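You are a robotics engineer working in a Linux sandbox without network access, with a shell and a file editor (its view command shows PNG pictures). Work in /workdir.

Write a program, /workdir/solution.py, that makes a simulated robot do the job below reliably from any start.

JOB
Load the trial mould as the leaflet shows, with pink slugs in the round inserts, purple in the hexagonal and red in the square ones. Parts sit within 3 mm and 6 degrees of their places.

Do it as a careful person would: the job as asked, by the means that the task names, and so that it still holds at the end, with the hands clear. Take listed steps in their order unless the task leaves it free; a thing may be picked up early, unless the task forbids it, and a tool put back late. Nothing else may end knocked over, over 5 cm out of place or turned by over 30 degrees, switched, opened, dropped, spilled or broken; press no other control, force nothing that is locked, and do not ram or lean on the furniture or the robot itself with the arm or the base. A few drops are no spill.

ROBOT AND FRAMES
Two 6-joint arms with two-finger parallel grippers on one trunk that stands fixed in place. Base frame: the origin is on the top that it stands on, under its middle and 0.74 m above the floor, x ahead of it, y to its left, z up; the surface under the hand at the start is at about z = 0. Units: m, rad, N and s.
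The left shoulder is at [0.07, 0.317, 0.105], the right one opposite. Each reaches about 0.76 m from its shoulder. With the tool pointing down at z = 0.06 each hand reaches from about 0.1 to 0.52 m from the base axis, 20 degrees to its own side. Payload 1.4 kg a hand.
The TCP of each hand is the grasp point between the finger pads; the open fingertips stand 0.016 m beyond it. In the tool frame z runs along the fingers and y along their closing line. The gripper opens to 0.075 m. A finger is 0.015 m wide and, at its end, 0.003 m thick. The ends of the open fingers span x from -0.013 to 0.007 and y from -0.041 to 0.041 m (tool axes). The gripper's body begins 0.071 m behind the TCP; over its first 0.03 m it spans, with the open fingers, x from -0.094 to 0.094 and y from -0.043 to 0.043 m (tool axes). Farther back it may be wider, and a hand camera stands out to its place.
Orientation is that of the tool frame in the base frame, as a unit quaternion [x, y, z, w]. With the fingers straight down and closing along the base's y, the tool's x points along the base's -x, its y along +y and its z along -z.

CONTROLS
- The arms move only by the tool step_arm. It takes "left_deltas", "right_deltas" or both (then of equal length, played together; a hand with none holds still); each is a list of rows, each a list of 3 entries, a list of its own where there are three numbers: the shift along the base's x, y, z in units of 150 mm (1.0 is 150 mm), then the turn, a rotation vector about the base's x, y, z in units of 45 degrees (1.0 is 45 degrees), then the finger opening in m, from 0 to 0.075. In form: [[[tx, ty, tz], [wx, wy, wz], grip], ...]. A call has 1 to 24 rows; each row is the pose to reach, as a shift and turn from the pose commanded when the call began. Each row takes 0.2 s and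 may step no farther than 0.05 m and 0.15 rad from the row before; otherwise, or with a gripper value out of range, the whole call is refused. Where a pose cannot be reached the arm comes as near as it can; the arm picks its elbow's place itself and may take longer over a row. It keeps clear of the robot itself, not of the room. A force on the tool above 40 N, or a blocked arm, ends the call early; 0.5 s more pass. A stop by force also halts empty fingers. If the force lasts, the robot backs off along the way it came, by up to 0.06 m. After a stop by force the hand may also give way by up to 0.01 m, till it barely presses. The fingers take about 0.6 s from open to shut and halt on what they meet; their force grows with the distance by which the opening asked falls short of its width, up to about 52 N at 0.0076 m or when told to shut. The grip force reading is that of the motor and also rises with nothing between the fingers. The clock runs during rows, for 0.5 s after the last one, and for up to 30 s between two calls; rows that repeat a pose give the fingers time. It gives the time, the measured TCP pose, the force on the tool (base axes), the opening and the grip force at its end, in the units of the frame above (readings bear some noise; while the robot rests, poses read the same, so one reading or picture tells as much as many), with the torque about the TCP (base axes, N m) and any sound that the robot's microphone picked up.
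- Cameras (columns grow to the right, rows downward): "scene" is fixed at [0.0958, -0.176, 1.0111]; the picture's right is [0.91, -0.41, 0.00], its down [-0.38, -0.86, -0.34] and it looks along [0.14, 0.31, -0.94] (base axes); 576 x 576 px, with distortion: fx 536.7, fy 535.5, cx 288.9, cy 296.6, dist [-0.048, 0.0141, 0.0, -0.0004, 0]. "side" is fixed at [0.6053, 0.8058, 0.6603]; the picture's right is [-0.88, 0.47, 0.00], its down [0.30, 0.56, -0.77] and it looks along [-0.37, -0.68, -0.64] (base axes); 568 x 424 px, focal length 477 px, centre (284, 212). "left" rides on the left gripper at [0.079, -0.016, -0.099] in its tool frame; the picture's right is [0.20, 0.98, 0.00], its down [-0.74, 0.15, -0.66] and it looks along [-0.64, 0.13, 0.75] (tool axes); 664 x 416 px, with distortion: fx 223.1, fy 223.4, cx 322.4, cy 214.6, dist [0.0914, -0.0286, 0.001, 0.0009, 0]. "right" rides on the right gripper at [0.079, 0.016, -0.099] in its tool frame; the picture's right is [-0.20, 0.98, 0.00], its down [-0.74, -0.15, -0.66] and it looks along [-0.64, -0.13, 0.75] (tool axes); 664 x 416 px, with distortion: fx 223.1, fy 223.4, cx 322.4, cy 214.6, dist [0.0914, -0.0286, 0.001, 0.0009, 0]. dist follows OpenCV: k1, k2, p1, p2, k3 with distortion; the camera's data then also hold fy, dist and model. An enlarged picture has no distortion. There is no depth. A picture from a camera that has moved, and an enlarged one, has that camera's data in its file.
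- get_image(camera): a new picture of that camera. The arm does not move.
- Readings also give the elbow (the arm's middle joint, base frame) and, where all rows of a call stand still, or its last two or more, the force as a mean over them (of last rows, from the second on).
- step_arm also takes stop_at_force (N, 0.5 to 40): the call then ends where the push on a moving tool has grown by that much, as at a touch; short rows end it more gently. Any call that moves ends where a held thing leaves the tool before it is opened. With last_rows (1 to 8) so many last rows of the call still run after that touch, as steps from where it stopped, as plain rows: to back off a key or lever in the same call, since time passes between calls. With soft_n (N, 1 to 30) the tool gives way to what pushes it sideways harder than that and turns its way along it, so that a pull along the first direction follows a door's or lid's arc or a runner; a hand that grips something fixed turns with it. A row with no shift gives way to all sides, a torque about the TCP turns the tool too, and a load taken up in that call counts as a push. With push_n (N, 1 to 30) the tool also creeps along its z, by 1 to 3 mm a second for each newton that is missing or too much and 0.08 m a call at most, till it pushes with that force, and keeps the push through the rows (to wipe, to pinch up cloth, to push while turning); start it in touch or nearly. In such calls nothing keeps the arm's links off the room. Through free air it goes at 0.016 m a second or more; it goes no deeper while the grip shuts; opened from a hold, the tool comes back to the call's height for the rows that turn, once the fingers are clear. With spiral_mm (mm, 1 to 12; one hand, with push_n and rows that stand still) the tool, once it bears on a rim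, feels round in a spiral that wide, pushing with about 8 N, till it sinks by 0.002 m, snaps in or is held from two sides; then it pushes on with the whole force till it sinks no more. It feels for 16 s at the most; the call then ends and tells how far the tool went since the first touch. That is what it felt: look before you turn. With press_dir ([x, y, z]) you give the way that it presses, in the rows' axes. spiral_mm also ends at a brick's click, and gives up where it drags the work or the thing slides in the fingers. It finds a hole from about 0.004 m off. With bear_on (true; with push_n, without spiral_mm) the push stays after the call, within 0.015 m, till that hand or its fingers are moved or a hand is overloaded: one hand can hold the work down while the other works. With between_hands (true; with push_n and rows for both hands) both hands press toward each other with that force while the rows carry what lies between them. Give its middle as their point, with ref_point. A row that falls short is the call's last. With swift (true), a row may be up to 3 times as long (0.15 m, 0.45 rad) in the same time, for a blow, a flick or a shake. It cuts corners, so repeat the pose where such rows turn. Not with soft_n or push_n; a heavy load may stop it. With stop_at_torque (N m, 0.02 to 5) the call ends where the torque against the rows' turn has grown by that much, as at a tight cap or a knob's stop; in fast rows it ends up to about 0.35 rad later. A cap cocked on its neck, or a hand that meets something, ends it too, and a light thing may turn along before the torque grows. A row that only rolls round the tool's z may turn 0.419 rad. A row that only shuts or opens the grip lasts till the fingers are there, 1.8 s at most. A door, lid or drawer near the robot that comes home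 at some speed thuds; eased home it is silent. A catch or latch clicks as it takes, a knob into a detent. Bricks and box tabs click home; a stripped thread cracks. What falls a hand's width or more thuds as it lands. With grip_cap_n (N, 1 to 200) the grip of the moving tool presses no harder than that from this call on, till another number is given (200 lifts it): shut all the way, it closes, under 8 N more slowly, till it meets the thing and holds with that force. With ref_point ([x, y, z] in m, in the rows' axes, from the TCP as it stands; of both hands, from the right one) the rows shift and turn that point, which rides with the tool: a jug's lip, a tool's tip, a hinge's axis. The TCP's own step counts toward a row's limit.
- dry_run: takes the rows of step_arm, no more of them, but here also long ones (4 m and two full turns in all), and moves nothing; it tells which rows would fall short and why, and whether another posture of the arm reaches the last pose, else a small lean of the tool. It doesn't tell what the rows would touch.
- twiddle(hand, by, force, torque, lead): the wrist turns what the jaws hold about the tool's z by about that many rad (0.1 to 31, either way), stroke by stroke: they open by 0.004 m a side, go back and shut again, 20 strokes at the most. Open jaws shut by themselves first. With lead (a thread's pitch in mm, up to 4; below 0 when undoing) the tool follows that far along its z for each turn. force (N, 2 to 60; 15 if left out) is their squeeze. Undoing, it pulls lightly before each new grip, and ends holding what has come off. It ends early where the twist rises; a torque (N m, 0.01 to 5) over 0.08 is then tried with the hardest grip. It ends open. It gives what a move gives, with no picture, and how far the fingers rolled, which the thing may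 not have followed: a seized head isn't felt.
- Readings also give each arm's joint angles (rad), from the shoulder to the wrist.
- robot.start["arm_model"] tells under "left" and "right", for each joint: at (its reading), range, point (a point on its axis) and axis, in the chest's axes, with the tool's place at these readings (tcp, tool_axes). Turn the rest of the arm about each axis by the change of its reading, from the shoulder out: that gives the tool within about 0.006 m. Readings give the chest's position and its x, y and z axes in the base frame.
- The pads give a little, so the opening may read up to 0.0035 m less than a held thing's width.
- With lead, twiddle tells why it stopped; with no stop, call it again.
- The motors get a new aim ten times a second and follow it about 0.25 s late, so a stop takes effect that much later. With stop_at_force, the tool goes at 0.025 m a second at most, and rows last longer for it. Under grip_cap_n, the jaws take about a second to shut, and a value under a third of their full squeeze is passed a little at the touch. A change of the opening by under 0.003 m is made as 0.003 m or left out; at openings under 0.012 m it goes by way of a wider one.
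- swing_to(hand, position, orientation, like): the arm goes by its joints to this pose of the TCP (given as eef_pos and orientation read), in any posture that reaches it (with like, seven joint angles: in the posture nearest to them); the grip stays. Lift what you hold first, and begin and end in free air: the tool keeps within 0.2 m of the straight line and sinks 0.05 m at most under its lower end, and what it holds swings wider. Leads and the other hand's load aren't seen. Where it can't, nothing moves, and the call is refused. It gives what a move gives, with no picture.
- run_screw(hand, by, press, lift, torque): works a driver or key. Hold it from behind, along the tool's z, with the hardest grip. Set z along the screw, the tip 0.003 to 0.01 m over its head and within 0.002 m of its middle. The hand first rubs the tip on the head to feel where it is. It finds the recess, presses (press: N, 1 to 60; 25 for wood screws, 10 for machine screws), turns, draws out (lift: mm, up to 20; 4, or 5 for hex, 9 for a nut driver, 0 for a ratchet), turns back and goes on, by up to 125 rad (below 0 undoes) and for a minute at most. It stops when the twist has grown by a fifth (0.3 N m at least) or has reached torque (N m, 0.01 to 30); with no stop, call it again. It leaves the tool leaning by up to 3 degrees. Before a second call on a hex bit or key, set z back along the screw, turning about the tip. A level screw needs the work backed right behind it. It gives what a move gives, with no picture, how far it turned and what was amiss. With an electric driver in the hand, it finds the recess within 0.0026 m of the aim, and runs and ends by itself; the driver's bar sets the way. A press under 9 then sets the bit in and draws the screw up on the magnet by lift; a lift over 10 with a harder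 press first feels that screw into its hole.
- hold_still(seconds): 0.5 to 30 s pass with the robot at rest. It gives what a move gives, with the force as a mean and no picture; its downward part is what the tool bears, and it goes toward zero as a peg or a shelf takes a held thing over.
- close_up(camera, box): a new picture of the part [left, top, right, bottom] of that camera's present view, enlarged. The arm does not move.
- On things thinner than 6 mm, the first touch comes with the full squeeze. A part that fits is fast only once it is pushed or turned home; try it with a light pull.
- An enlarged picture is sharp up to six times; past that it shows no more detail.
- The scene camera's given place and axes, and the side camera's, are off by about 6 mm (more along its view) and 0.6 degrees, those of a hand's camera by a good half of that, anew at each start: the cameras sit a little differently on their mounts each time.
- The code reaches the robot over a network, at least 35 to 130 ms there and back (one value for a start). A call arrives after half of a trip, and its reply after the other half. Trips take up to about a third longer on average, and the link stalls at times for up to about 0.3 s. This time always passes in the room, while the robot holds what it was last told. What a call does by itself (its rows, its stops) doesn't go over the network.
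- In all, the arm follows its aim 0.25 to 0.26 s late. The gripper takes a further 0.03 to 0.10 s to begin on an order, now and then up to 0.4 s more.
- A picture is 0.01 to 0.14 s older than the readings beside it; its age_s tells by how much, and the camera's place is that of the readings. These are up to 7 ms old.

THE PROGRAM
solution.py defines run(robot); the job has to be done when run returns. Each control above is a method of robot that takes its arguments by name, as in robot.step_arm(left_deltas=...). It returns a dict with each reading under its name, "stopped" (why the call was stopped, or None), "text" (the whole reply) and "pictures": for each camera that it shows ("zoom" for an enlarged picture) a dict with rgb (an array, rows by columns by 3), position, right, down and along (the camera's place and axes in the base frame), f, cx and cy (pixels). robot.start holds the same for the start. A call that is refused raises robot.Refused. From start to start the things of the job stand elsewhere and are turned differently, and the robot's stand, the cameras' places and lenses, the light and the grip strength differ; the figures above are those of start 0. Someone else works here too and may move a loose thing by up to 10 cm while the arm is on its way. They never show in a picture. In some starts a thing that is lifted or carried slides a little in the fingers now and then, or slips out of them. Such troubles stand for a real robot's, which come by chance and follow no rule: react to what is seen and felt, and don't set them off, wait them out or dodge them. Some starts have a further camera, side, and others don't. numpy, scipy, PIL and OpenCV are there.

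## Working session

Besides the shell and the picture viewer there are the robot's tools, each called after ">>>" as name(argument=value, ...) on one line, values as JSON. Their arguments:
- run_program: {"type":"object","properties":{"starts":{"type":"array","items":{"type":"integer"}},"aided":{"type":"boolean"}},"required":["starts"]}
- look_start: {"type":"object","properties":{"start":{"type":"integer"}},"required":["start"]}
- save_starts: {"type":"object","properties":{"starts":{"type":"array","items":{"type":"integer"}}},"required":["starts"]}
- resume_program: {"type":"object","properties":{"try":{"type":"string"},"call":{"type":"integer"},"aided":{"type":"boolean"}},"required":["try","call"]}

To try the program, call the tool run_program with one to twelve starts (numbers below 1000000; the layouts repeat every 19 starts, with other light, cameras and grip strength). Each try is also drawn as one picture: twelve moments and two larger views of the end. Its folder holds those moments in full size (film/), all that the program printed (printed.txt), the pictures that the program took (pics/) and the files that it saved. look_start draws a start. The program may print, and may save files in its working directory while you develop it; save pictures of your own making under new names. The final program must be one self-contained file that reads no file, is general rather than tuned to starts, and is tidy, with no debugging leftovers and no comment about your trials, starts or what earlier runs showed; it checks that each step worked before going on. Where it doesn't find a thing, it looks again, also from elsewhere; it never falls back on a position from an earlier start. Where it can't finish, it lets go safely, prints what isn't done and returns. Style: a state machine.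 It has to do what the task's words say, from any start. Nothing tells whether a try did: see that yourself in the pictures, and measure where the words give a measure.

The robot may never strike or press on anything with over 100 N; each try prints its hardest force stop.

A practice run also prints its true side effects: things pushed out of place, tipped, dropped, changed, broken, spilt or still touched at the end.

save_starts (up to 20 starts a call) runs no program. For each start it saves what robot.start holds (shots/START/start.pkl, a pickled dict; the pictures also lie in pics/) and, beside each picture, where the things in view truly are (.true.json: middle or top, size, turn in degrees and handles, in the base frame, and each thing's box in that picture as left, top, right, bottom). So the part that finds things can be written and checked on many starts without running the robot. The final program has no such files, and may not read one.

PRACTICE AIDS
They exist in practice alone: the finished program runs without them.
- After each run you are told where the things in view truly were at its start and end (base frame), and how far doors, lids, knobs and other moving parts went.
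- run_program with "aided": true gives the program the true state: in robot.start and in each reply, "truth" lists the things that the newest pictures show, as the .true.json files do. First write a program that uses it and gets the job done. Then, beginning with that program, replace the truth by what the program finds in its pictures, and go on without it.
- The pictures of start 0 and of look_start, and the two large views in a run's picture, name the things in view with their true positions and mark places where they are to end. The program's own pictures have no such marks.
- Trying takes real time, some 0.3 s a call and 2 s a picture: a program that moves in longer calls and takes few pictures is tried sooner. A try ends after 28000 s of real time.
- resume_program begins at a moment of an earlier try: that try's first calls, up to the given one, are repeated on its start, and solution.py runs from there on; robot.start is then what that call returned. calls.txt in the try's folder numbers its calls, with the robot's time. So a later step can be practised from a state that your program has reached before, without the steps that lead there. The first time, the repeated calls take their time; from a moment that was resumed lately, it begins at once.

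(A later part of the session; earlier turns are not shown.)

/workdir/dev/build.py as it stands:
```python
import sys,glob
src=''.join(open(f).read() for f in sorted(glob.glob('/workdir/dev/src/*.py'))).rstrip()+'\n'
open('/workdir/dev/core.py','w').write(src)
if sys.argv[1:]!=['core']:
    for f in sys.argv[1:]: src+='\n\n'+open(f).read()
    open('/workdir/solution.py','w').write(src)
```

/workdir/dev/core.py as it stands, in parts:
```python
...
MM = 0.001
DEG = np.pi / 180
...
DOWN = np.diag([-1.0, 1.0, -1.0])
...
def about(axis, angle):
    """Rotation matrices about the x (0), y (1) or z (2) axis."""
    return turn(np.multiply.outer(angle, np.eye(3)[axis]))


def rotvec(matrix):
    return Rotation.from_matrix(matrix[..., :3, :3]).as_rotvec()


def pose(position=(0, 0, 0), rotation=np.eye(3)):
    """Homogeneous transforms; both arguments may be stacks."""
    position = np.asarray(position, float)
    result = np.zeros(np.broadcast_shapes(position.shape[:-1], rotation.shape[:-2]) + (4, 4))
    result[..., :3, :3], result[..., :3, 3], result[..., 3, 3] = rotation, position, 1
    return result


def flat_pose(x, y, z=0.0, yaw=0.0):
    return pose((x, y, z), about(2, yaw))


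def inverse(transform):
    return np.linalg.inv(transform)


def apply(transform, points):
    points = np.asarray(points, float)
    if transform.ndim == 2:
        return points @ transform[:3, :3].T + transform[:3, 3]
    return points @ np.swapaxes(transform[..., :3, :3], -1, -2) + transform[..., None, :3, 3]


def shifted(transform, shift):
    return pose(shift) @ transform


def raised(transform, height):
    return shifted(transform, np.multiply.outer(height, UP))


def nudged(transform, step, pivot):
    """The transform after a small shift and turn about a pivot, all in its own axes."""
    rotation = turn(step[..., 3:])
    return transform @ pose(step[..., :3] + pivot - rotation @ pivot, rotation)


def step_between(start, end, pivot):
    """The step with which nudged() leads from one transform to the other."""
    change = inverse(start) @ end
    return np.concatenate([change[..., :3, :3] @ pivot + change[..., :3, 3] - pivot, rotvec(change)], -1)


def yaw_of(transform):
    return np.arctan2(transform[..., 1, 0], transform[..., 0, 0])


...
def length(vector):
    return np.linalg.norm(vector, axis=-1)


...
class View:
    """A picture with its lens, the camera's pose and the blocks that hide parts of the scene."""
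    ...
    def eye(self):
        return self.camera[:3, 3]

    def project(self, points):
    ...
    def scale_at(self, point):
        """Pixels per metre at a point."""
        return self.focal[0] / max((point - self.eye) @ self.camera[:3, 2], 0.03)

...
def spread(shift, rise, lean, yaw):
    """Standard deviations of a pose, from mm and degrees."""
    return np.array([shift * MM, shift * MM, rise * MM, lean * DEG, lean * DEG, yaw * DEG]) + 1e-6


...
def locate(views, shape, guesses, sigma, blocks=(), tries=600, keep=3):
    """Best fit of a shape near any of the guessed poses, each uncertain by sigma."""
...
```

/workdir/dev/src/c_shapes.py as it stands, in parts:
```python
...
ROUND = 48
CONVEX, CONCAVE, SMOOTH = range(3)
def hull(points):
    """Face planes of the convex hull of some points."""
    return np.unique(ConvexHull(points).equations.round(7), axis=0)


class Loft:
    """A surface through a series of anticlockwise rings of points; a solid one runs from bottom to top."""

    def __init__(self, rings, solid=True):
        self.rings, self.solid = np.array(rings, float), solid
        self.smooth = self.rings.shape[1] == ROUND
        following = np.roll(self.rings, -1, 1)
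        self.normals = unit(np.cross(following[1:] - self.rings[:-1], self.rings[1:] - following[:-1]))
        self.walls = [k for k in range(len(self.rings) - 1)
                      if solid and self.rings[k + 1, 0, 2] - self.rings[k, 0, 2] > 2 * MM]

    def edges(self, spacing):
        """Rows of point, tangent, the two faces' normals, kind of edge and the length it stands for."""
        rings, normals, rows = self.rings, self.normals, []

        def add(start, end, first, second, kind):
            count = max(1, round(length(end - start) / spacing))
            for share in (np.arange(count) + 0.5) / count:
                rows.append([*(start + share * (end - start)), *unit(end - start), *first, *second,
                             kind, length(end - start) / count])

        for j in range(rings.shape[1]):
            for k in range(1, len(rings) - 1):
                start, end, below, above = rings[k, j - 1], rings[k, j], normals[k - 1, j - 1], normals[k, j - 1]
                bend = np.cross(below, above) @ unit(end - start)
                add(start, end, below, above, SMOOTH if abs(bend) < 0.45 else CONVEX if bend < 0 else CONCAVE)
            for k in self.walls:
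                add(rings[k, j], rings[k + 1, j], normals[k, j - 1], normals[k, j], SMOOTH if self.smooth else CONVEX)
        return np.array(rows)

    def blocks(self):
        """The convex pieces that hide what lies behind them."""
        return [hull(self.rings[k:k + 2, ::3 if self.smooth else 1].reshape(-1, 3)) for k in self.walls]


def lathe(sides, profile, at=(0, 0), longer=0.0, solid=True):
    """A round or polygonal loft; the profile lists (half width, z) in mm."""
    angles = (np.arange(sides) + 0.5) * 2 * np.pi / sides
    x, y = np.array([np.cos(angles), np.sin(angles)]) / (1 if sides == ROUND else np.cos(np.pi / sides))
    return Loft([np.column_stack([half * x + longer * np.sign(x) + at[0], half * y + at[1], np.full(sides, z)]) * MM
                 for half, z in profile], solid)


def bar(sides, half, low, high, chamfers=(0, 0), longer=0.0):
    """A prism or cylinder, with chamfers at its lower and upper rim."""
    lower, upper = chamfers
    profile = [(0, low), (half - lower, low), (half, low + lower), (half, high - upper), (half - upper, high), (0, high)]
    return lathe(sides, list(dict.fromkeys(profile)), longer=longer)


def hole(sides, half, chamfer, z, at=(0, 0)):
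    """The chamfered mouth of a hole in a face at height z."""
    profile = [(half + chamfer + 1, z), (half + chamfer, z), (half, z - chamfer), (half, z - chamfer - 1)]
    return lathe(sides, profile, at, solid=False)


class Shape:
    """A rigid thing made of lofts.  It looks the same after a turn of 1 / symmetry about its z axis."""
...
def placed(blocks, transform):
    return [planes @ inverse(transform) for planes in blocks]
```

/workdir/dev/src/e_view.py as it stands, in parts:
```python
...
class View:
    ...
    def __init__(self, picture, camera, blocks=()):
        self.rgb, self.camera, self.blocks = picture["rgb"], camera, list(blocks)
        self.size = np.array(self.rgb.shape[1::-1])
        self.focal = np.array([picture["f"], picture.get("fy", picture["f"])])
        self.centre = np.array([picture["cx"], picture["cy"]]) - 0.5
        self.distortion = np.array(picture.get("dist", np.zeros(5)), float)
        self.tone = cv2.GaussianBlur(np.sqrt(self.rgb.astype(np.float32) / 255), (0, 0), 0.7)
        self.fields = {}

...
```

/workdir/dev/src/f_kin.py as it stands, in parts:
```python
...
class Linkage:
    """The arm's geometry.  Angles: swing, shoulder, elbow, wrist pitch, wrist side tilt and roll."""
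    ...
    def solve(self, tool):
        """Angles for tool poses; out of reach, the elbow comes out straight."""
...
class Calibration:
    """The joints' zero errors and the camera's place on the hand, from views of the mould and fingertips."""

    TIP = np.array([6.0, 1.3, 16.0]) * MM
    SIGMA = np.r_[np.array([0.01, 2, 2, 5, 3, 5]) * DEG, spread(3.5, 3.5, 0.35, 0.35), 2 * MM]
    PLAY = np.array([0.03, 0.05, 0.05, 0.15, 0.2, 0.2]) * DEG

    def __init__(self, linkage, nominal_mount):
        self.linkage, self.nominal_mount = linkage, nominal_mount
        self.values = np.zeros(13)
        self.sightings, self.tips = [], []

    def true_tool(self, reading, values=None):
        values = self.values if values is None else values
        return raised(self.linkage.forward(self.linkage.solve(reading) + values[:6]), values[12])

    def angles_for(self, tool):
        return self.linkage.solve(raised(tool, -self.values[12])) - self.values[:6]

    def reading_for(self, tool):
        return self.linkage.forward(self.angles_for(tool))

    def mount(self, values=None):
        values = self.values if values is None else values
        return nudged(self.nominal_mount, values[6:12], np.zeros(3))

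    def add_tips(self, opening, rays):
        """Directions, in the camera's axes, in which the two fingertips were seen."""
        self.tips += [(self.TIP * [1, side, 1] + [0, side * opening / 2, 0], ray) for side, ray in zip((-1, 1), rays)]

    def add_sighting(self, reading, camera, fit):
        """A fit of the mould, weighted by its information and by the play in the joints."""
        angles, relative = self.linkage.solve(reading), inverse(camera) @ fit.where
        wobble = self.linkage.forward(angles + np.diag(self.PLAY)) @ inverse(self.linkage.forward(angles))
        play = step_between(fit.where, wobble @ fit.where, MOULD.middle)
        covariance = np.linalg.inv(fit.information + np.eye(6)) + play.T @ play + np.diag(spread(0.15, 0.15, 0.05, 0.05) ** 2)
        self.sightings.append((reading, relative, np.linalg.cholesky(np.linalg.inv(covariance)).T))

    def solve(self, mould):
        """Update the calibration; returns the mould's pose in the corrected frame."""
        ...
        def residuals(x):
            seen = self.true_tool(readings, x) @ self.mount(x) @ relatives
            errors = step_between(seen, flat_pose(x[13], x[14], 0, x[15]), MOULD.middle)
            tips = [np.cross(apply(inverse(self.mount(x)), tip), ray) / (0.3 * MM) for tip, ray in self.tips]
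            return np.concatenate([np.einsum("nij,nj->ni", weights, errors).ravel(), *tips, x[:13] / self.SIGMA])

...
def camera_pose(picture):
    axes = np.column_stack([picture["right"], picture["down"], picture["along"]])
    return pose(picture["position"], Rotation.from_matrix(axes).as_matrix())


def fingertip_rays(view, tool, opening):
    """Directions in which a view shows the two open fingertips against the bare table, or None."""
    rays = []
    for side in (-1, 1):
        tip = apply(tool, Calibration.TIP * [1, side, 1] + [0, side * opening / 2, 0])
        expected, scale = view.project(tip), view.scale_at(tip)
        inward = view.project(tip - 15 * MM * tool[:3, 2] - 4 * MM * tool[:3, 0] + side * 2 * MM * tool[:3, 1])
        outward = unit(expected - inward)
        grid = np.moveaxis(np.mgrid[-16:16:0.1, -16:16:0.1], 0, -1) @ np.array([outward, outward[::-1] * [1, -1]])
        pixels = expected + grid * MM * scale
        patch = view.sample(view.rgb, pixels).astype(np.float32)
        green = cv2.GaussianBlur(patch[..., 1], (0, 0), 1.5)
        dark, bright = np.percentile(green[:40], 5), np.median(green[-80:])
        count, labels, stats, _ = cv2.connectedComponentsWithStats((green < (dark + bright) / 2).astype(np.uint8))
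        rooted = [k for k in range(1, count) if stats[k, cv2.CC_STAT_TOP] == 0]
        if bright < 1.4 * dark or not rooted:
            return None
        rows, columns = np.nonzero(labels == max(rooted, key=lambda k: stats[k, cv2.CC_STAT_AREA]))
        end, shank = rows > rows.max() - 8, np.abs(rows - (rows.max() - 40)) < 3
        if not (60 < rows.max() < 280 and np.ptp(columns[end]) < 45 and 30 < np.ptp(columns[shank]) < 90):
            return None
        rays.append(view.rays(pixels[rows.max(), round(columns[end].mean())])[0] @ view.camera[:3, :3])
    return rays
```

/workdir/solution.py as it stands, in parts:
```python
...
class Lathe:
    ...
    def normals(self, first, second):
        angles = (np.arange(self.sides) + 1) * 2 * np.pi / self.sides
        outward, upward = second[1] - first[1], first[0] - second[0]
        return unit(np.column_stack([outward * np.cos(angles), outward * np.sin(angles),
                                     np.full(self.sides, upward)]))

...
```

View /workdir/pics/a.png

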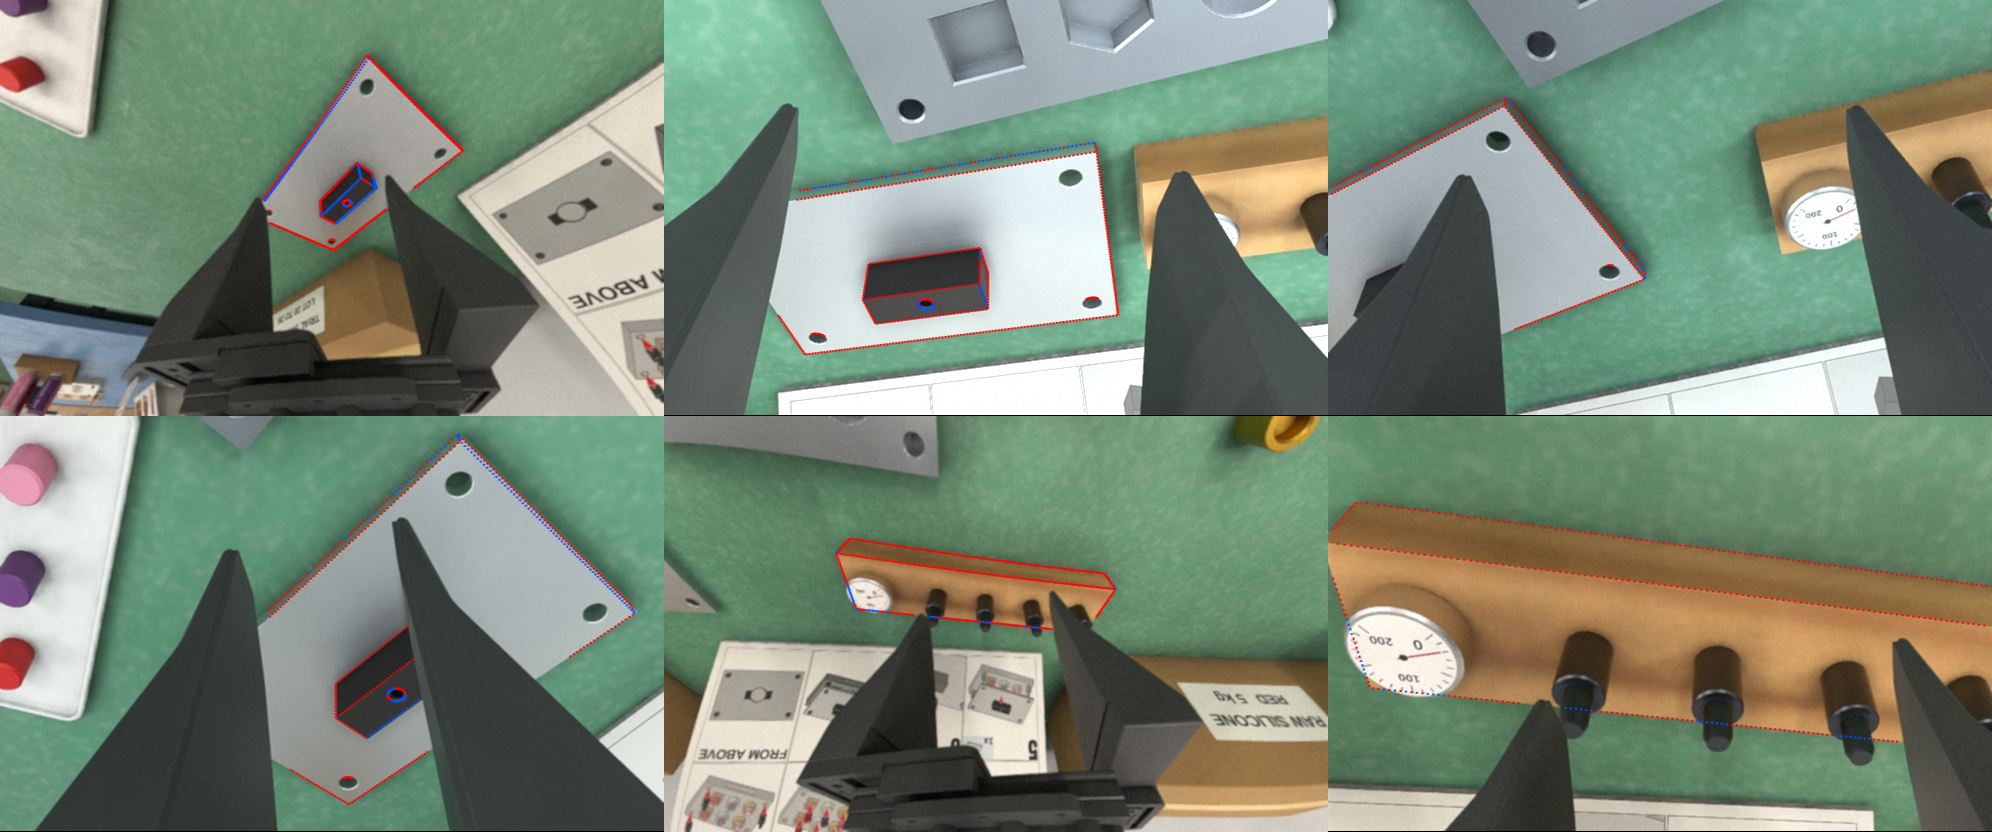

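```bash
cd /workdir
python3 - <<'E'
s=open('/workdir/dev/src/c_shapes.py').read()
s=s.replace('''    def __init__(self, rings, solid=True):
        self.rings, self.solid = np.array(rings, float), solid
        self.smooth = self.rings.shape[1] == ROUND
''','''    def __init__(self, rings, solid=True, creased=True):
        self.rings, self.solid, self.creased = np.array(rings, float), solid, creased
        self.round = self.rings.shape[1] == ROUND
''').replace('''                add(start, end, below, above, SMOOTH if abs(bend) < 0.45 else CONVEX if bend < 0 else CONCAVE)
''','''                add(start, end, below, above, CONCAVE if bend > 0 else CONVEX if self.creased and bend < -0.45 else SMOOTH)
''').replace("SMOOTH if self.smooth else CONVEX)","CONVEX if self.creased and not self.round else SMOOTH)").replace("::3 if self.smooth","::3 if self.round")
s=s.replace('''                add(rings[k, j], rings[k + 1, j], normals[k, j - 1], normals[k, j], CONVEX''','''                add(rings[k, j], rings[k + 1, j], normals[k, j - 1], normals[k, j],
                    CONVEX''')
open('/workdir/dev/src/c_shapes.py','w').write(s)
s=open('/workdir/dev/src/f_kin.py').read()
s=s[:s.index('def fingertip_rays')].rstrip()+'\n\n\n'
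s=s.replace("    TIP = np.array([6.0, 1.3, 16.0]) * MM\n","").replace("self.sightings, self.tips = [], []","self.sightings, self.fingers = [], []")
a=s.index("    def add_tips"); b=s.index("    def add_sighting")
s=s[:a]+'''    def add_fingers(self, camera, fit):
        """A fit of the fingers' outline, which ties the camera to the tool."""
        covariance = np.linalg.inv(fit.information + np.eye(6)) + np.diag(spread(0.8, 0.8, 0.6, 0.6) ** 2)
        self.fingers.append((inverse(camera) @ fit.where, np.linalg.cholesky(np.linalg.inv(covariance)).T))

'''+s[b:]
s=s.replace('''            tips = [np.cross(apply(inverse(self.mount(x)), tip), ray) / (0.3 * MM) for tip, ray in self.tips]
            return np.concatenate([np.einsum("nij,nj->ni", weights, errors).ravel(), *tips, x[:13] / self.SIGMA])''','''            fingers = [weight @ step_between(self.mount(x) @ relative, np.eye(4), np.zeros(3))
                       for relative, weight in self.fingers]
            return np.concatenate([np.einsum("nij,nj->ni", weights, errors).ravel(), *fingers, x[:13] / self.SIGMA])''').replace("views of the mould and fingertips","views of the mould and the fingers")
open('/workdir/dev/src/f_kin.py','w').write(s)
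E
cat > dev/src/d_parts.py <<'E'
CORNERS = [(x, y) for x in (-86, 86) for y in (-50, 50)]
POCKETS = {"round": (ROUND, 16.0, -50), "hexagonal": (6, 15.0, 0), "square": (4, 14.0, 50)}
ROWS = (-28, 28)

MOULD = Shape([bar(4, 64, 0, 28, longer=36)]
              + [hole(ROUND, 5.4, 1, 28, at) for at in CORNERS]
              + [hole(sides, half + 0.5, 1, 28, (x, y)) for sides, half, x in POCKETS.values() for y in ROWS],
              spacing=3 * MM)
INSERTS = {name: Shape([bar(sides, half, 0, 28, (1.2, 0.6)), hole(ROUND, 10.2, 1.5, 28)], sides, 1.5 * MM)
           for name, (sides, half, _) in POCKETS.items()}
SLUG = Shape([bar(ROUND, 9, 0, 22, (1, 1.2))], ROUND, 1.5 * MM)
PIN = Shape([lathe(ROUND, [(0, 0), (3.5, 0), (4.7, 1.8), (4.7, 16.2), (8.8, 16.2), (8.8, 40.3), (8.1, 41),
                           (4.8, 41), (4.8, 53), (3.5, 57), (0, 57)])], ROUND, 1.5 * MM)
LID = Shape([bar(4, 64, 0, 7, longer=36), bar(4, 11, 7, 33, longer=21), hole(ROUND, 3.5, 1.5, 33)]
            + [hole(ROUND, 5.6, 0.6, 7, at) for at in CORNERS], 2, 3 * MM)
DIAL = Shape([lathe(ROUND, [(0, 0), (2, 0), (3, 1.5), (3, 20), (18.9, 20), (18.9, 32.2), (17.9, 33.3), (0, 33.3)]),
              hole(ROUND, 17.1, 0.01, 33.8)], ROUND)
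RACK = Shape([bar(4, 30, 0, 28, longer=95)], 2, 3 * MM)

# Sections of a finger in the tool frame: z, front, back, outer and inner face (mm).
FINGER = [(-55, 5.3, -92, 26.4, 1.1), (-24.3, 5.6, -41.2, 13.3, 1.7), (-10.9, 5.7, -29.5, 7.7, 0.9),
          (2.6, 5.7, -17.2, 5.3, 0), (16, 6, -5, 2.8, 0)]
PALM = hull(np.array([(x, y, z) for x in (12, -95) for y in (-70, 70) for z in (-54, -130)]) * MM)


def finger(side, opening):
    rings = [[(x, side * (y + opening / MM / 2), z)
              for x, y in ((front, inner), (front, outer), (back, outer / 2), (back, inner))][::side]
             for z, front, back, outer, inner in FINGER]
    return Loft(np.array([*rings, np.tile(np.mean(rings[-1], 0), (4, 1))]) * MM, creased=False)


def hand_blocks(opening):
    """The fingers and the palm, in the tool frame."""
    return finger(1, opening).blocks() + finger(-1, opening).blocks() + [PALM]


E
cat > dev/src/g_hand.py <<'E'
# ---------------------------------------------------------------------------- the hand

def aim(position, heading, tilt=0.0):
    """Tool poses that face along a heading, with the fingers tilted forward from straight down."""
    return pose(position, about(2, heading) @ about(1, -tilt) @ DOWN)


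class Hand:
    """One arm with its gripper and camera.  Poses are in the calibrated frame."""

    WIDE = 0.075

    def __init__(self, robot, side):
        self.robot, self.side, self.reply = robot, side, robot.start
        self.linkage = Linkage(robot.start["arm_model"][side], robot.start["chest position"])
        self.lens = robot.start["pictures"][side]
        self.calibration = Calibration(self.linkage, inverse(self.reading) @ camera_pose(self.lens))
        self.opening = min(self.width, self.WIDE)

    @property
    def reading(self):
        return pose(self.reply[f"{self.side}_eef_pos"], Rotation.from_quat(self.reply[f"{self.side}_orientation"]).as_matrix())

    @property
    def tool(self):
        return self.calibration.true_tool(self.reading)

    @property
    def width(self):
        return self.reply[f"{self.side}_grip_width"]

    def azimuth(self, point):
        offset = point[..., :2] - self.linkage.foot[:2]
        return np.arctan2(offset[..., 1], offset[..., 0])

    def station(self, radius, azimuth, z, swivel=0.0, tilt=0.0):
        """A tool pose given about the arm's foot."""
        return flat_pose(*self.linkage.foot, azimuth) @ aim((radius, 0, z), swivel, tilt)

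    def rows(self, path):
        goals = self.calibration.reading_for(np.array(path))
        shifts, turns = goals[:, :3, 3] - self.reading[:3, 3], rotvec(goals @ inverse(self.reading))
        return {f"{self.side}_deltas": [[list(shift / 0.15), list(turned / (45 * DEG)), self.opening]
                                        for shift, turned in zip(shifts, turns)]}

    def follow(self, path, pace=35 * MM, **options):
        """Move through some poses at a pace per row; returns why the arm stopped early, or None."""
        start, steps = self.tool, []
        for goal in path:
            step = step_between(start, goal, np.zeros(3))
            count = int(max(length(step[:3]) / pace, length(step[3:]) / (3.6 * pace))) + 1
            steps += list(nudged(start, np.outer(np.arange(1, count + 1) / count, step), np.zeros(3)))
            start = goal
        for first in range(0, len(steps), 24):
            self.reply = self.robot.step_arm(**self.rows(steps[first:first + 24]), **options)
            if self.reply["stopped"]:
                return self.reply["stopped"]
        return None

    def set_fingers(self, opening, **options):
        self.opening = opening
        self.reply = self.robot.step_arm(**{f"{self.side}_deltas": [[[0, 0, 0], [0, 0, 0], opening]] * 2}, **options)

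    def view(self, picture):
        reading = camera_pose(picture) @ inverse(self.calibration.nominal_mount)
        tool = self.calibration.true_tool(reading)
        view = View(picture, tool @ self.calibration.mount(), placed(hand_blocks(self.width), tool))
        view.reading, view.tool = reading, tool
        return view

    def look(self):
        self.reply = self.robot.get_image(camera=self.side)
        return self.view(self.reply["pictures"][self.side])

    def zoom(self, point, radius):
        """An enlarged view of what lies within a radius of a point."""
        whole = View(self.lens, self.tool @ self.calibration.mount())
        half = np.clip(radius * whole.scale_at(point), whole.size[1] / 12, whole.size[1] / 2) * whole.size / whole.size[1]
        corner = np.clip(whole.project(point) - half, 0, whole.size - 2 * half)
        self.reply = self.robot.close_up(camera=self.side, box=[int(v) for v in (*corner, *(corner + 2 * half))])
        return self.view(self.reply["pictures"]["zoom"])


E
cat > dev/exp2.py <<'E'
import pickle
def sweep(h,T,n=8):
    A=h.tool; f=h.linkage.foot; a0,a1=h.azimuth(A[:3,3]),h.azimuth(T[:3,3])
    L0,L1=(inverse(flat_pose(*f,a))@X for a,X in((a0,A),(a1,T)))
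    st=h.follow([flat_pose(*f,a0+(a1-a0)*k/n)@nudged(L0,step_between(L0,L1,np.zeros(3))*k/n,np.zeros(3)) for k in range(1,n+1)])
    if st: print('STOP',st)
def run(robot):
    T=robot.start['truth']; tr=lambda t:flat_pose(*t['centre'][:2],t['foot_top_z'][0],t['yaw']*DEG)
    Tm=Tm0=tr([t for t in T if t['name']=='mould base'][0])
    side='left' if Tm[1,3]>0 else 'right'
    h=Hand(robot,side); cal=h.calibration; log=[]; out=dict(log=log,Tm0=Tm0,side=side,truth=T,start={k:v for k,v in robot.start.items() if k not in('pictures','truth')})
    def look(tag):
        v=h.look(); log.append((tag,h.reply['pictures'][side],h.width)); return v
    try:
        h.follow([raised(h.tool,0.16-h.tool[2,3])])
        for a in (0,):
            sweep(h,h.station(0.2,a*DEG,0.16,0,5*DEG)); look('first')
        az=h.azimuth(Tm[:3,3])
        for (z,yaw,tilt) in [(0.15,0,0),(0.12,50,0),(0.11,80,20),(0.11,0,0),(0.12,-50,0),(0.11,-80,20),(0.10,0,10)]:
            sweep(h,h.station(0.21,az,z,yaw*DEG,tilt*DEG),3); v=look('m'); first=len(cal.sightings)<3
            g=locate([v_ for v_ in [View(h.reply['pictures'][side],v.camera,placed([PALM],v.tool))]],Shape([finger(1,h.width),finger(-1,h.width)]),[v.tool],spread(3.5,3.5,.35,.35))
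            if g.quality>0.7: cal.add_fingers(v.camera,g)
            f=locate([v],MOULD,[Tm@flat_pose(0,0,0,a*DEG) for a in ((-6,0,6) if first else (0,))],spread(15,6,4,3) if first else spread(3,2,1,1),tries=2000)
            cal.add_sighting(v.reading,v.camera,f); Tm=cal.solve(Tm); print('q %.2f %.2f'%(f.quality,g.quality),end='; ')
        print(); print(np.round(cal.values[:6]/DEG,2),np.round(cal.values[6:9]/MM,2),np.round(cal.values[9:12]/DEG,2),cal.values[12]/MM)
        out.update(Tm=Tm,values=cal.values)
        for r,a,tilt in [(0.145,a,0) for a in (-60,-30,0,30,60)]+[(0.30,a,18) for a in (50,17,-17,-50)]:
            sweep(h,h.station(r,a*DEG,0.16,0,tilt*DEG),4); look('s')
        hov=aim(apply(Tm,[0.025,0,0.028+0.016+0.012]),az); sweep(h,raised(hov,0.04)); h.set_fingers(0.03); rng=np.random.default_rng(0)
        for mode in (0,1,2):
            for rep in range(2):
                h.follow([shifted(raised(hov,0.03),rng.normal(size=3)*[.02,.02,0])]); G=nudged(hov,rng.normal(size=6)*spread(2,0,1,2),np.zeros(3)); errs=[]
                for k in range(5):
                    path=[G] if mode==0 else [raised(G,.005),G] if mode==1 else [nudged(raised(G,.005),np.array([0,.002,0,.01,0,.02]),np.zeros(3)),G]
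                    h.follow(path,pace=0.02 if k==0 else 0.004); e=step_between(G,h.tool,np.zeros(3)); errs.append('%.1f %.1f %.1f/%.2f %.2f'%(*e[:3]/MM,length(e[3:5])/DEG,e[5]/DEG))
                print(mode,' | '.join(errs))
        G=hov; h.follow([raised(G,.005),G],pace=.004); z0=h.tool[2,3]
        for k in range(7):
            h.reply=robot.step_arm(**{side+'_deltas':[[[0,0,-0.0015*j/0.15],[0,0,0],0.03] for j in (1,2)]}); e=step_between(G,h.tool,np.zeros(3))
            print('cmd',-3*(k+1),np.round(e[:3]/MM,1),h.reply[side+'_contact_force'],end='; ')
        h.follow([raised(G,.08)]); print()
        if abs(Tm0[0,3]-0.245)<0.002:
            sweep(h,h.station(0.22,0,0.15)); D=[]
            for k in range(700):
                G=h.station(rng.uniform(.06,.24),rng.uniform(-1.5,1.5),rng.uniform(.02,.08),rng.uniform(-2,2),rng.uniform(-30,55)*DEG)
                q=cal.angles_for(G)
                if (q<Linkage.LOW).any() or (q>Linkage.HIGH).any(): continue
                a=h.azimuth(G[:3,3]); far=shifted(raised(G,.06),.1*np.array([np.cos(a),np.sin(a),0]))
                r=robot.dry_run(**h.rows([far,G])); D.append((cal.reading_for(G),r['text']))
            out['dry']=D
    finally: pickle.dump(out,open('log.pkl','wb'))
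E
python3 dev/build.py dev/exp2.py; python3 -c "import solution"
```

```text
(no output)
```

>>> run_program(starts=[1,7,15], aided=true)

```text
start 1: the program crashed; ended at 3 s after 3 calls; force stops 0; side effects: none; picture: runs/008_start1/film.png
truly, at the start (base frame, m): mould base middle [0.245, -0.332, 0.014], turned -92.0 degrees; round insert middle [0.25, -0.136, 0.014], turned -75.0 degrees; silicone slug middle [0.104, -0.648, 0.015], turned -91.0 degrees; hexagonal insert middle [0.168, -0.084, 0.014], turned -62.0 degrees; round insert middle [0.268, -0.028, 0.014], turned -100.0 degrees; silicone slug middle [0.155, -0.595, 0.015], turned -91.0 degrees; silicone slug middle [0.107, -0.54, 0.015], turned -91.0 degrees; square insert middle [0.135, -0.236, 0.014], turned -73.0 degrees; silicone slug middle [0.154, -0.649, 0.015], turned -91.0 degrees; square insert middle [0.13, -0.158, 0.014], turned -122.0 degrees; silicone slug middle [0.105, -0.594, 0.015], turned -91.0 degrees; guide pin middle [0.418, -0.101, 0.041], turned -94.0 degrees; hexagonal insert middle [0.248, -0.188, 0.014], turned -93.0 degrees; guide pin middle [0.415, -0.148, 0.041], turned -94.0 degrees; guide pin middle [0.411, -0.196, 0.041], turned -94.0 degrees; guide pin middle [0.408, -0.244, 0.041], turned -94.0 degrees
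truly, at the end (base frame, m): mould base middle [0.245, -0.332, 0.014], turned -92.0 degrees; round insert middle [0.25, -0.136, 0.014], turned -75.0 degrees; silicone slug middle [0.104, -0.648, 0.015], turned -91.0 degrees; hexagonal insert middle [0.168, -0.084, 0.014], turned -62.0 degrees; round insert middle [0.268, -0.028, 0.014], turned -100.0 degrees; silicone slug middle [0.155, -0.595, 0.015], turned -91.0 degrees; silicone slug middle [0.107, -0.54, 0.015], turned -91.0 degrees; square insert middle [0.135, -0.236, 0.014], turned -73.0 degrees; silicone slug middle [0.154, -0.649, 0.015], turned -91.0 degrees; square insert middle [0.13, -0.158, 0.014], turned -122.0 degrees; silicone slug middle [0.105, -0.594, 0.015], turned -91.0 degrees; guide pin middle [0.418, -0.101, 0.041], turned -94.0 degrees; hexagonal insert middle [0.248, -0.188, 0.014], turned -93.0 degrees; guide pin middle [0.415, -0.148, 0.041], turned -94.0 degrees; guide pin middle [0.411, -0.196, 0.041], turned -94.0 degrees; guide pin middle [0.408, -0.244, 0.041], turned -94.0 degrees
Traceback (most recent call last):
  File "solution.py", line 642, in run
    sweep(h,h.station(0.2,a*DEG,0.16,0,5*DEG)); look('first')
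                                                ~~~~^^^^^^^^^
  File "solution.py", line 638, in look
    v=h.look(); log.append((tag,h.reply['pictures'][side],h.width)); return v
  File "solution.py", line 615, in look
    return self.view(self.reply["pictures"][self.side])
           ~~~~~~~~~^^^^^^^^^^^^^^^^^^^^^^^^^^^^^^^^^^^
  File "solution.py", line 609, in view
    view = View(picture, tool @ self.calibration.mount(), placed(hand_blocks(self.width), tool))
                                                                             ^^^^^^^^^^
  File "solution.py", line 572, in width
    return self.reply[f"{self.side}_grip_width"]
           ~~~~~~~~~~^^^^^^^^^^^^^^^^^^^^^^^^^^^
KeyError: 'right_grip_width'

start 7: the program crashed; ended at 3 s after 3 calls; force stops 0; side effects: none; picture: runs/008_start7/film.png
truly, at the start (base frame, m): mould base middle [0.281, -0.307, 0.014], turned -83.0 degrees; round insert middle [0.163, -0.257, 0.014], turned -80.0 degrees; silicone slug middle [0.191, -0.585, 0.015], turned -107.0 degrees; hexagonal insert middle [0.13, -0.049, 0.014], turned -47.0 degrees; round insert middle [0.453, 0.01, 0.014], turned -104.0 degrees; silicone slug middle [0.254, -0.548, 0.015], turned -107.0 degrees; silicone slug middle [0.222, -0.482, 0.015], turned -107.0 degrees; square insert middle [0.365, -0.069, 0.014], turned -50.0 degrees; silicone slug middle [0.239, -0.599, 0.015], turned -107.0 degrees; square insert middle [0.195, -0.075, 0.014], turned -117.0 degrees; silicone slug middle [0.206, -0.533, 0.015], turned -107.0 degrees; guide pin middle [0.467, -0.096, 0.041], turned -93.0 degrees; hexagonal insert middle [0.269, -0.12, 0.014], turned -119.0 degrees; guide pin middle [0.464, -0.144, 0.041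], turned -93.0 degrees; guide pin middle [0.462, -0.192, 0.041], turned -93.0 degrees; guide pin middle [0.459, -0.24, 0.041], turned -93.0 degrees
truly, at the end (base frame, m): mould base middle [0.281, -0.307, 0.014], turned -83.0 degrees; round insert middle [0.163, -0.257, 0.014], turned -80.0 degrees; silicone slug middle [0.191, -0.585, 0.015], turned -107.0 degrees; hexagonal insert middle [0.13, -0.049, 0.014], turned -47.0 degrees; round insert middle [0.453, 0.01, 0.014], turned -104.0 degrees; silicone slug middle [0.254, -0.548, 0.015], turned -107.0 degrees; silicone slug middle [0.222, -0.482, 0.015], turned -107.0 degrees; square insert middle [0.365, -0.069, 0.014], turned -50.0 degrees; silicone slug middle [0.239, -0.599, 0.015], turned -107.0 degrees; square insert middle [0.195, -0.075, 0.014], turned -117.0 degrees; silicone slug middle [0.206, -0.533, 0.015], turned -107.0 degrees; guide pin middle [0.467, -0.096, 0.041], turned -93.0 degrees; hexagonal insert middle [0.269, -0.12, 0.014], turned -119.0 degrees; guide pin middle [0.464, -0.144, 0.041], turned -93.0 degrees; guide pin middle [0.462, -0.192, 0.041], turned -93.0 degrees; guide pin middle [0.459, -0.24, 0.041], turned -93.0 degrees
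Traceback (most recent call last):
  File "solution.py", line 642, in run
    sweep(h,h.station(0.2,a*DEG,0.16,0,5*DEG)); look('first')
                                                ~~~~^^^^^^^^^
  File "solution.py", line 638, in look
    v=h.look(); log.append((tag,h.reply['pictures'][side],h.width)); return v
  File "solution.py", line 615, in look
    return self.view(self.reply["pictures"][self.side])
           ~~~~~~~~~^^^^^^^^^^^^^^^^^^^^^^^^^^^^^^^^^^^
  File "solution.py", line 609, in view
    view = View(picture, tool @ self.calibration.mount(), placed(hand_blocks(self.width), tool))
                                                                             ^^^^^^^^^^
  File "solution.py", line 572, in width
    return self.reply[f"{self.side}_grip_width"]
           ~~~~~~~~~~^^^^^^^^^^^^^^^^^^^^^^^^^^^
KeyError: 'right_grip_width'

start 15: the program crashed; ended at 5 s after 3 calls; force stops 0; side effects: none; picture: runs/008_start15/film.png
truly, at the start (base frame, m): mould base middle [0.281, 0.412, 0.014], turned -78.0 degrees; round insert middle [0.154, 0.511, 0.014], turned -89.0 degrees; silicone slug middle [0.156, 0.122, 0.015], turned -88.0 degrees; hexagonal insert middle [0.335, 0.711, 0.014], turned -64.0 degrees; round insert middle [0.308, 0.65, 0.014], turned -116.0 degrees; silicone slug middle [0.205, 0.178, 0.015], turned -88.0 degrees; silicone slug middle [0.153, 0.23, 0.015], turned -88.0 degrees; square insert middle [0.371, 0.655, 0.014], turned -93.0 degrees; silicone slug middle [0.206, 0.124, 0.015], turned -88.0 degrees; square insert middle [0.176, 0.61, 0.014], turned -100.0 degrees; silicone slug middle [0.155, 0.176, 0.015], turned -88.0 degrees; guide pin middle [0.486, 0.709, 0.041], turned -103.0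 degrees; hexagonal insert middle [0.313, 0.562, 0.014], turned -91.0 degrees; guide pin middle [0.475, 0.662, 0.041], turned -103.0 degrees; guide pin middle [0.463, 0.615, 0.041], turned -103.0 degrees; guide pin middle [0.452, 0.568, 0.041], turned -103.0 degrees
truly, at the end (base frame, m): mould base middle [0.281, 0.412, 0.014], turned -78.0 degrees; round insert middle [0.154, 0.511, 0.014], turned -89.0 degrees; silicone slug middle [0.156, 0.122, 0.015], turned -88.0 degrees; hexagonal insert middle [0.335, 0.711, 0.014], turned -64.0 degrees; round insert middle [0.308, 0.65, 0.014], turned -116.0 degrees; silicone slug middle [0.205, 0.178, 0.015], turned -88.0 degrees; silicone slug middle [0.153, 0.23, 0.015], turned -88.0 degrees; square insert middle [0.371, 0.655, 0.014], turned -93.0 degrees; silicone slug middle [0.206, 0.124, 0.015], turned -88.0 degrees; square insert middle [0.176, 0.61, 0.014], turned -100.0 degrees; silicone slug middle [0.155, 0.176, 0.015], turned -88.0 degrees; guide pin middle [0.486, 0.709, 0.041], turned -103.0 degrees; hexagonal insert middle [0.313, 0.562, 0.014], turned -91.0 degrees; guide pin middle [0.475, 0.662, 0.041], turned -103.0 degrees; guide pin middle [0.463, 0.615, 0.041], turned -103.0 degrees; guide pin middle [0.452, 0.568, 0.041], turned -103.0 degrees
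Traceback (most recent call last):
  File "solution.py", line 642, in run
    sweep(h,h.station(0.2,a*DEG,0.16,0,5*DEG)); look('first')
                                                ~~~~^^^^^^^^^
  File "solution.py", line 638, in look
    v=h.look(); log.append((tag,h.reply['pictures'][side],h.width)); return v
  File "solution.py", line 615, in look
    return self.view(self.reply["pictures"][self.side])
           ~~~~~~~~~^^^^^^^^^^^^^^^^^^^^^^^^^^^^^^^^^^^
  File "solution.py", line 609, in view
    view = View(picture, tool @ self.calibration.mount(), placed(hand_blocks(self.width), tool))
                                                                             ^^^^^^^^^^
  File "solution.py", line 572, in width
    return self.reply[f"{self.side}_grip_width"]
           ~~~~~~~~~~^^^^^^^^^^^^^^^^^^^^^^^^^^^
KeyError: 'left_grip_width'
```

```bash
cd /workdir; python3 - <<'E'
s=open('/workdir/dev/src/g_hand.py').read()
s=s.replace('''        self.robot, self.side, self.reply = robot, side, robot.start
''','''        self.robot, self.side = robot, side
        self.note(robot.start)
''')
a=s.index("    @property\n    def reading"); b=s.index("    @property\n    def tool")
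s=s[:a]+'''    def note(self, reply):
        rotation = Rotation.from_quat(reply[f"{self.side}_orientation"]).as_matrix()
        self.reading, self.width = pose(reply[f"{self.side}_eef_pos"], rotation), reply[f"{self.side}_grip_width"]
        self.force = np.array(reply[f"{self.side}_contact_force"])
        return reply.get("stopped")

'''+s[b:]
a=s.index("    @property\n    def width"); b=s.index("    def azimuth")
s=s[:a]+s[b:]
s=s.replace('''            self.reply = self.robot.step_arm(**self.rows(steps[first:first + 24]), **options)
            if self.reply["stopped"]:
                return self.reply["stopped"]
''','''            if stopped := self.note(self.robot.step_arm(**self.rows(steps[first:first + 24]), **options)):
                return stopped
''').replace('''self.reply = self.robot.step_arm(**{f"{self.side}_deltas": [[[0, 0, 0], [0, 0, 0], opening]] * 2}, **options)''','''self.note(self.robot.step_arm(**{f"{self.side}_deltas": [[[0, 0, 0], [0, 0, 0], opening]] * 2}, **options))''')
s=s.replace('''        reading = camera_pose(picture) @ inverse(self.calibration.nominal_mount)
        tool = self.calibration.true_tool(reading)
        view = View(picture, tool @ self.calibration.mount(), placed(hand_blocks(self.width), tool))
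        view.reading, view.tool = reading, tool
        return view
''','''        self.reading = camera_pose(picture) @ inverse(self.calibration.nominal_mount)
        return View(picture, self.tool @ self.calibration.mount(), placed(hand_blocks(self.width), self.tool))
''').replace('''        self.reply = self.robot.get_image(camera=self.side)
        return self.view(self.reply["pictures"][self.side])''','''        return self.view(self.robot.get_image(camera=self.side)["pictures"][self.side])''').replace('''        self.reply = self.robot.close_up(camera=self.side, box=[int(v) for v in (*corner, *(corner + 2 * half))])
        return self.view(self.reply["pictures"]["zoom"])''','''        reply = self.robot.close_up(camera=self.side, box=[int(v) for v in (*corner, *(corner + 2 * half))])
        return self.view(reply["pictures"]["zoom"])''')
open('/workdir/dev/src/g_hand.py','w').write(s)
s=open('/workdir/dev/src/e_view.py').read()
s=s.replace('''        self.rgb, self.camera, self.blocks = picture["rgb"], camera, list(blocks)''','''        self.picture, self.rgb, self.camera, self.blocks = picture, picture["rgb"], camera, list(blocks)''')
open('/workdir/dev/src/e_view.py','w').write(s)
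s=open('/workdir/dev/exp2.py').read()
s=s.replace("h.reply['pictures'][side]","v.picture").replace("v.tool","h.tool").replace("v.reading","h.reading").replace("h.reply=robot.step_arm(**{side+'_deltas':[[[0,0,-0.0015*j/0.15],[0,0,0],0.03] for j in (1,2)]})","h.note(robot.step_arm(**{side+'_deltas':[[[0,0,-0.0015*j/0.15],[0,0,0],0.03] for j in (1,2)]}))").replace("h.reply[side+'_contact_force']","h.force")
s=s.replace("hov=aim(apply(Tm,[0.025,0,0.028+0.016+0.012]),az)","hov=aim(apply(Tm,[0.025,0,0.028+0.016+0.012]),yaw_of(Tm)+np.pi/2)").replace("h.set_fingers(0.03)","h.set_fingers(0.046)").replace("[0,0,0],0.03] for j","[0,0,0],0.046] for j").replace("[0.025,0,0.028+","[0.0,0,0.028+")
open('/workdir/dev/exp2.py','w').write(s)
E
python3 dev/build.py dev/exp2.py; python3 -c "import solution"
```

```text
(no output)
```

>>> run_program(starts=[1], aided=true)

```text
start 1: the program ran to its end; ended at 133 s after 691 calls; force stops 0; side effects: none; picture: runs/009_start1/film.png
truly, at the start (base frame, m): mould base middle [0.245, -0.332, 0.014], turned -92.0 degrees; round insert middle [0.25, -0.136, 0.014], turned -75.0 degrees; silicone slug middle [0.104, -0.648, 0.015], turned -91.0 degrees; hexagonal insert middle [0.168, -0.084, 0.014], turned -62.0 degrees; round insert middle [0.268, -0.028, 0.014], turned -100.0 degrees; silicone slug middle [0.155, -0.595, 0.015], turned -91.0 degrees; silicone slug middle [0.107, -0.54, 0.015], turned -91.0 degrees; square insert middle [0.135, -0.236, 0.014], turned -73.0 degrees; silicone slug middle [0.154, -0.649, 0.015], turned -91.0 degrees; square insert middle [0.13, -0.158, 0.014], turned -122.0 degrees; silicone slug middle [0.105, -0.594, 0.015], turned -91.0 degrees; guide pin middle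 [0.418, -0.101, 0.041], turned -94.0 degrees; hexagonal insert middle [0.248, -0.188, 0.014], turned -93.0 degrees; guide pin middle [0.415, -0.148, 0.041], turned -94.0 degrees; guide pin middle [0.411, -0.196, 0.041], turned -94.0 degrees; guide pin middle [0.408, -0.244, 0.041], turned -94.0 degrees
truly, at the end (base frame, m): mould base middle [0.245, -0.332, 0.014], turned -92.0 degrees; round insert middle [0.25, -0.136, 0.014], turned -75.0 degrees; silicone slug middle [0.104, -0.648, 0.015], turned -91.0 degrees; hexagonal insert middle [0.168, -0.084, 0.014], turned -62.0 degrees; round insert middle [0.268, -0.028, 0.014], turned -100.0 degrees; silicone slug middle [0.155, -0.595, 0.015], turned -91.0 degrees; silicone slug middle [0.107, -0.54, 0.015], turned -91.0 degrees; square insert middle [0.135, -0.236, 0.014], turned -73.0 degrees; silicone slug middle [0.154, -0.649, 0.015], turned -91.0 degrees; square insert middle [0.13, -0.158, 0.014], turned -122.0 degrees; silicone slug middle [0.105, -0.594, 0.015], turned -91.0 degrees; guide pin middle [0.418, -0.101, 0.041], turned -94.0 degrees; hexagonal insert middle [0.248, -0.188, 0.014], turned -93.0 degrees; guide pin middle [0.415, -0.148, 0.041], turned -94.0 degrees; guide pin middle [0.411, -0.196, 0.041], turned -94.0 degrees; guide pin middle [0.408, -0.244, 0.041], turned -94.0 degrees
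q 0.70 0.78; q 0.71 0.85; q 0.71 0.83; q 0.70 0.83; q 0.71 0.84; q 0.74 0.83; q 0.67 0.79; 
[-0.   -0.36 -0.04 -1.24  0.33  1.22] [ 0.68 -2.43  4.74] [0.35 0.04 0.09] 0.14988543917154618
0 -0.8 -0.5 -0.8/0.22 -0.06 | 0.1 -0.6 0.7/0.26 -0.06 | 0.6 0.0 0.5/0.15 -0.29 | 0.3 0.8 0.2/0.05 0.17 | -0.0 0.3 0.2/0.10 0.29
0 0.1 -0.4 -1.3/0.35 -0.19 | 0.5 -0.0 0.1/0.35 -0.19 | -0.2 1.2 0.2/0.15 0.05 | -0.1 -0.1 0.3/0.14 0.28 | -0.3 0.9 0.6/0.11 -0.07
1 0.1 0.1 -2.1/0.24 0.36 | 0.2 -0.3 0.5/0.22 -0.10 | -0.5 -0.1 -0.4/0.22 -0.22 | 0.5 -0.8 0.1/0.04 0.24 | -0.5 -0.1 0.1/0.07 -0.10
1 0.5 0.2 -2.1/0.45 -0.14 | 0.3 0.4 0.2/0.20 0.10 | -0.6 0.0 0.4/0.12 0.22 | 0.8 -0.4 0.2/0.07 -0.01 | -0.5 0.2 -0.3/0.05 -0.24
2 -0.4 0.9 -1.2/0.48 0.06 | -0.1 0.1 -0.4/0.22 -0.04 | -0.1 -0.7 -0.3/0.31 -0.05 | 0.4 -0.3 0.6/0.19 0.19 | -0.2 0.6 -0.2/0.19 -0.04
2 0.5 1.1 -1.7/0.22 0.51 | 0.4 -0.1 0.1/0.25 0.16 | -0.3 0.0 0.0/0.08 -0.07 | 0.1 0.3 -0.1/0.29 -0.29 | 0.3 -0.1 0.3/0.30 0.04
cmd -3 [-0.5  0.7  3. ] [ 0.7 -0.3  1.2]; cmd -6 [-0.   1.1  5.6] [ 0.2 -0.1  2. ]; cmd -9 [-0.6  0.6  8. ] [0.6 0.2 1.3]; cmd -12 [-0.5  0.6 10.9] [-0.3  0.2  4.8]; cmd -15 [-0.6  1.  11.6] [ 3.4  0.1 15.7]; cmd -18 [ 0.   0.5 12.2] [ 2.7  2.  21.8]; cmd -21 [ 2.   0.9 14.5] [ 4.6  0.9 27.4];
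```

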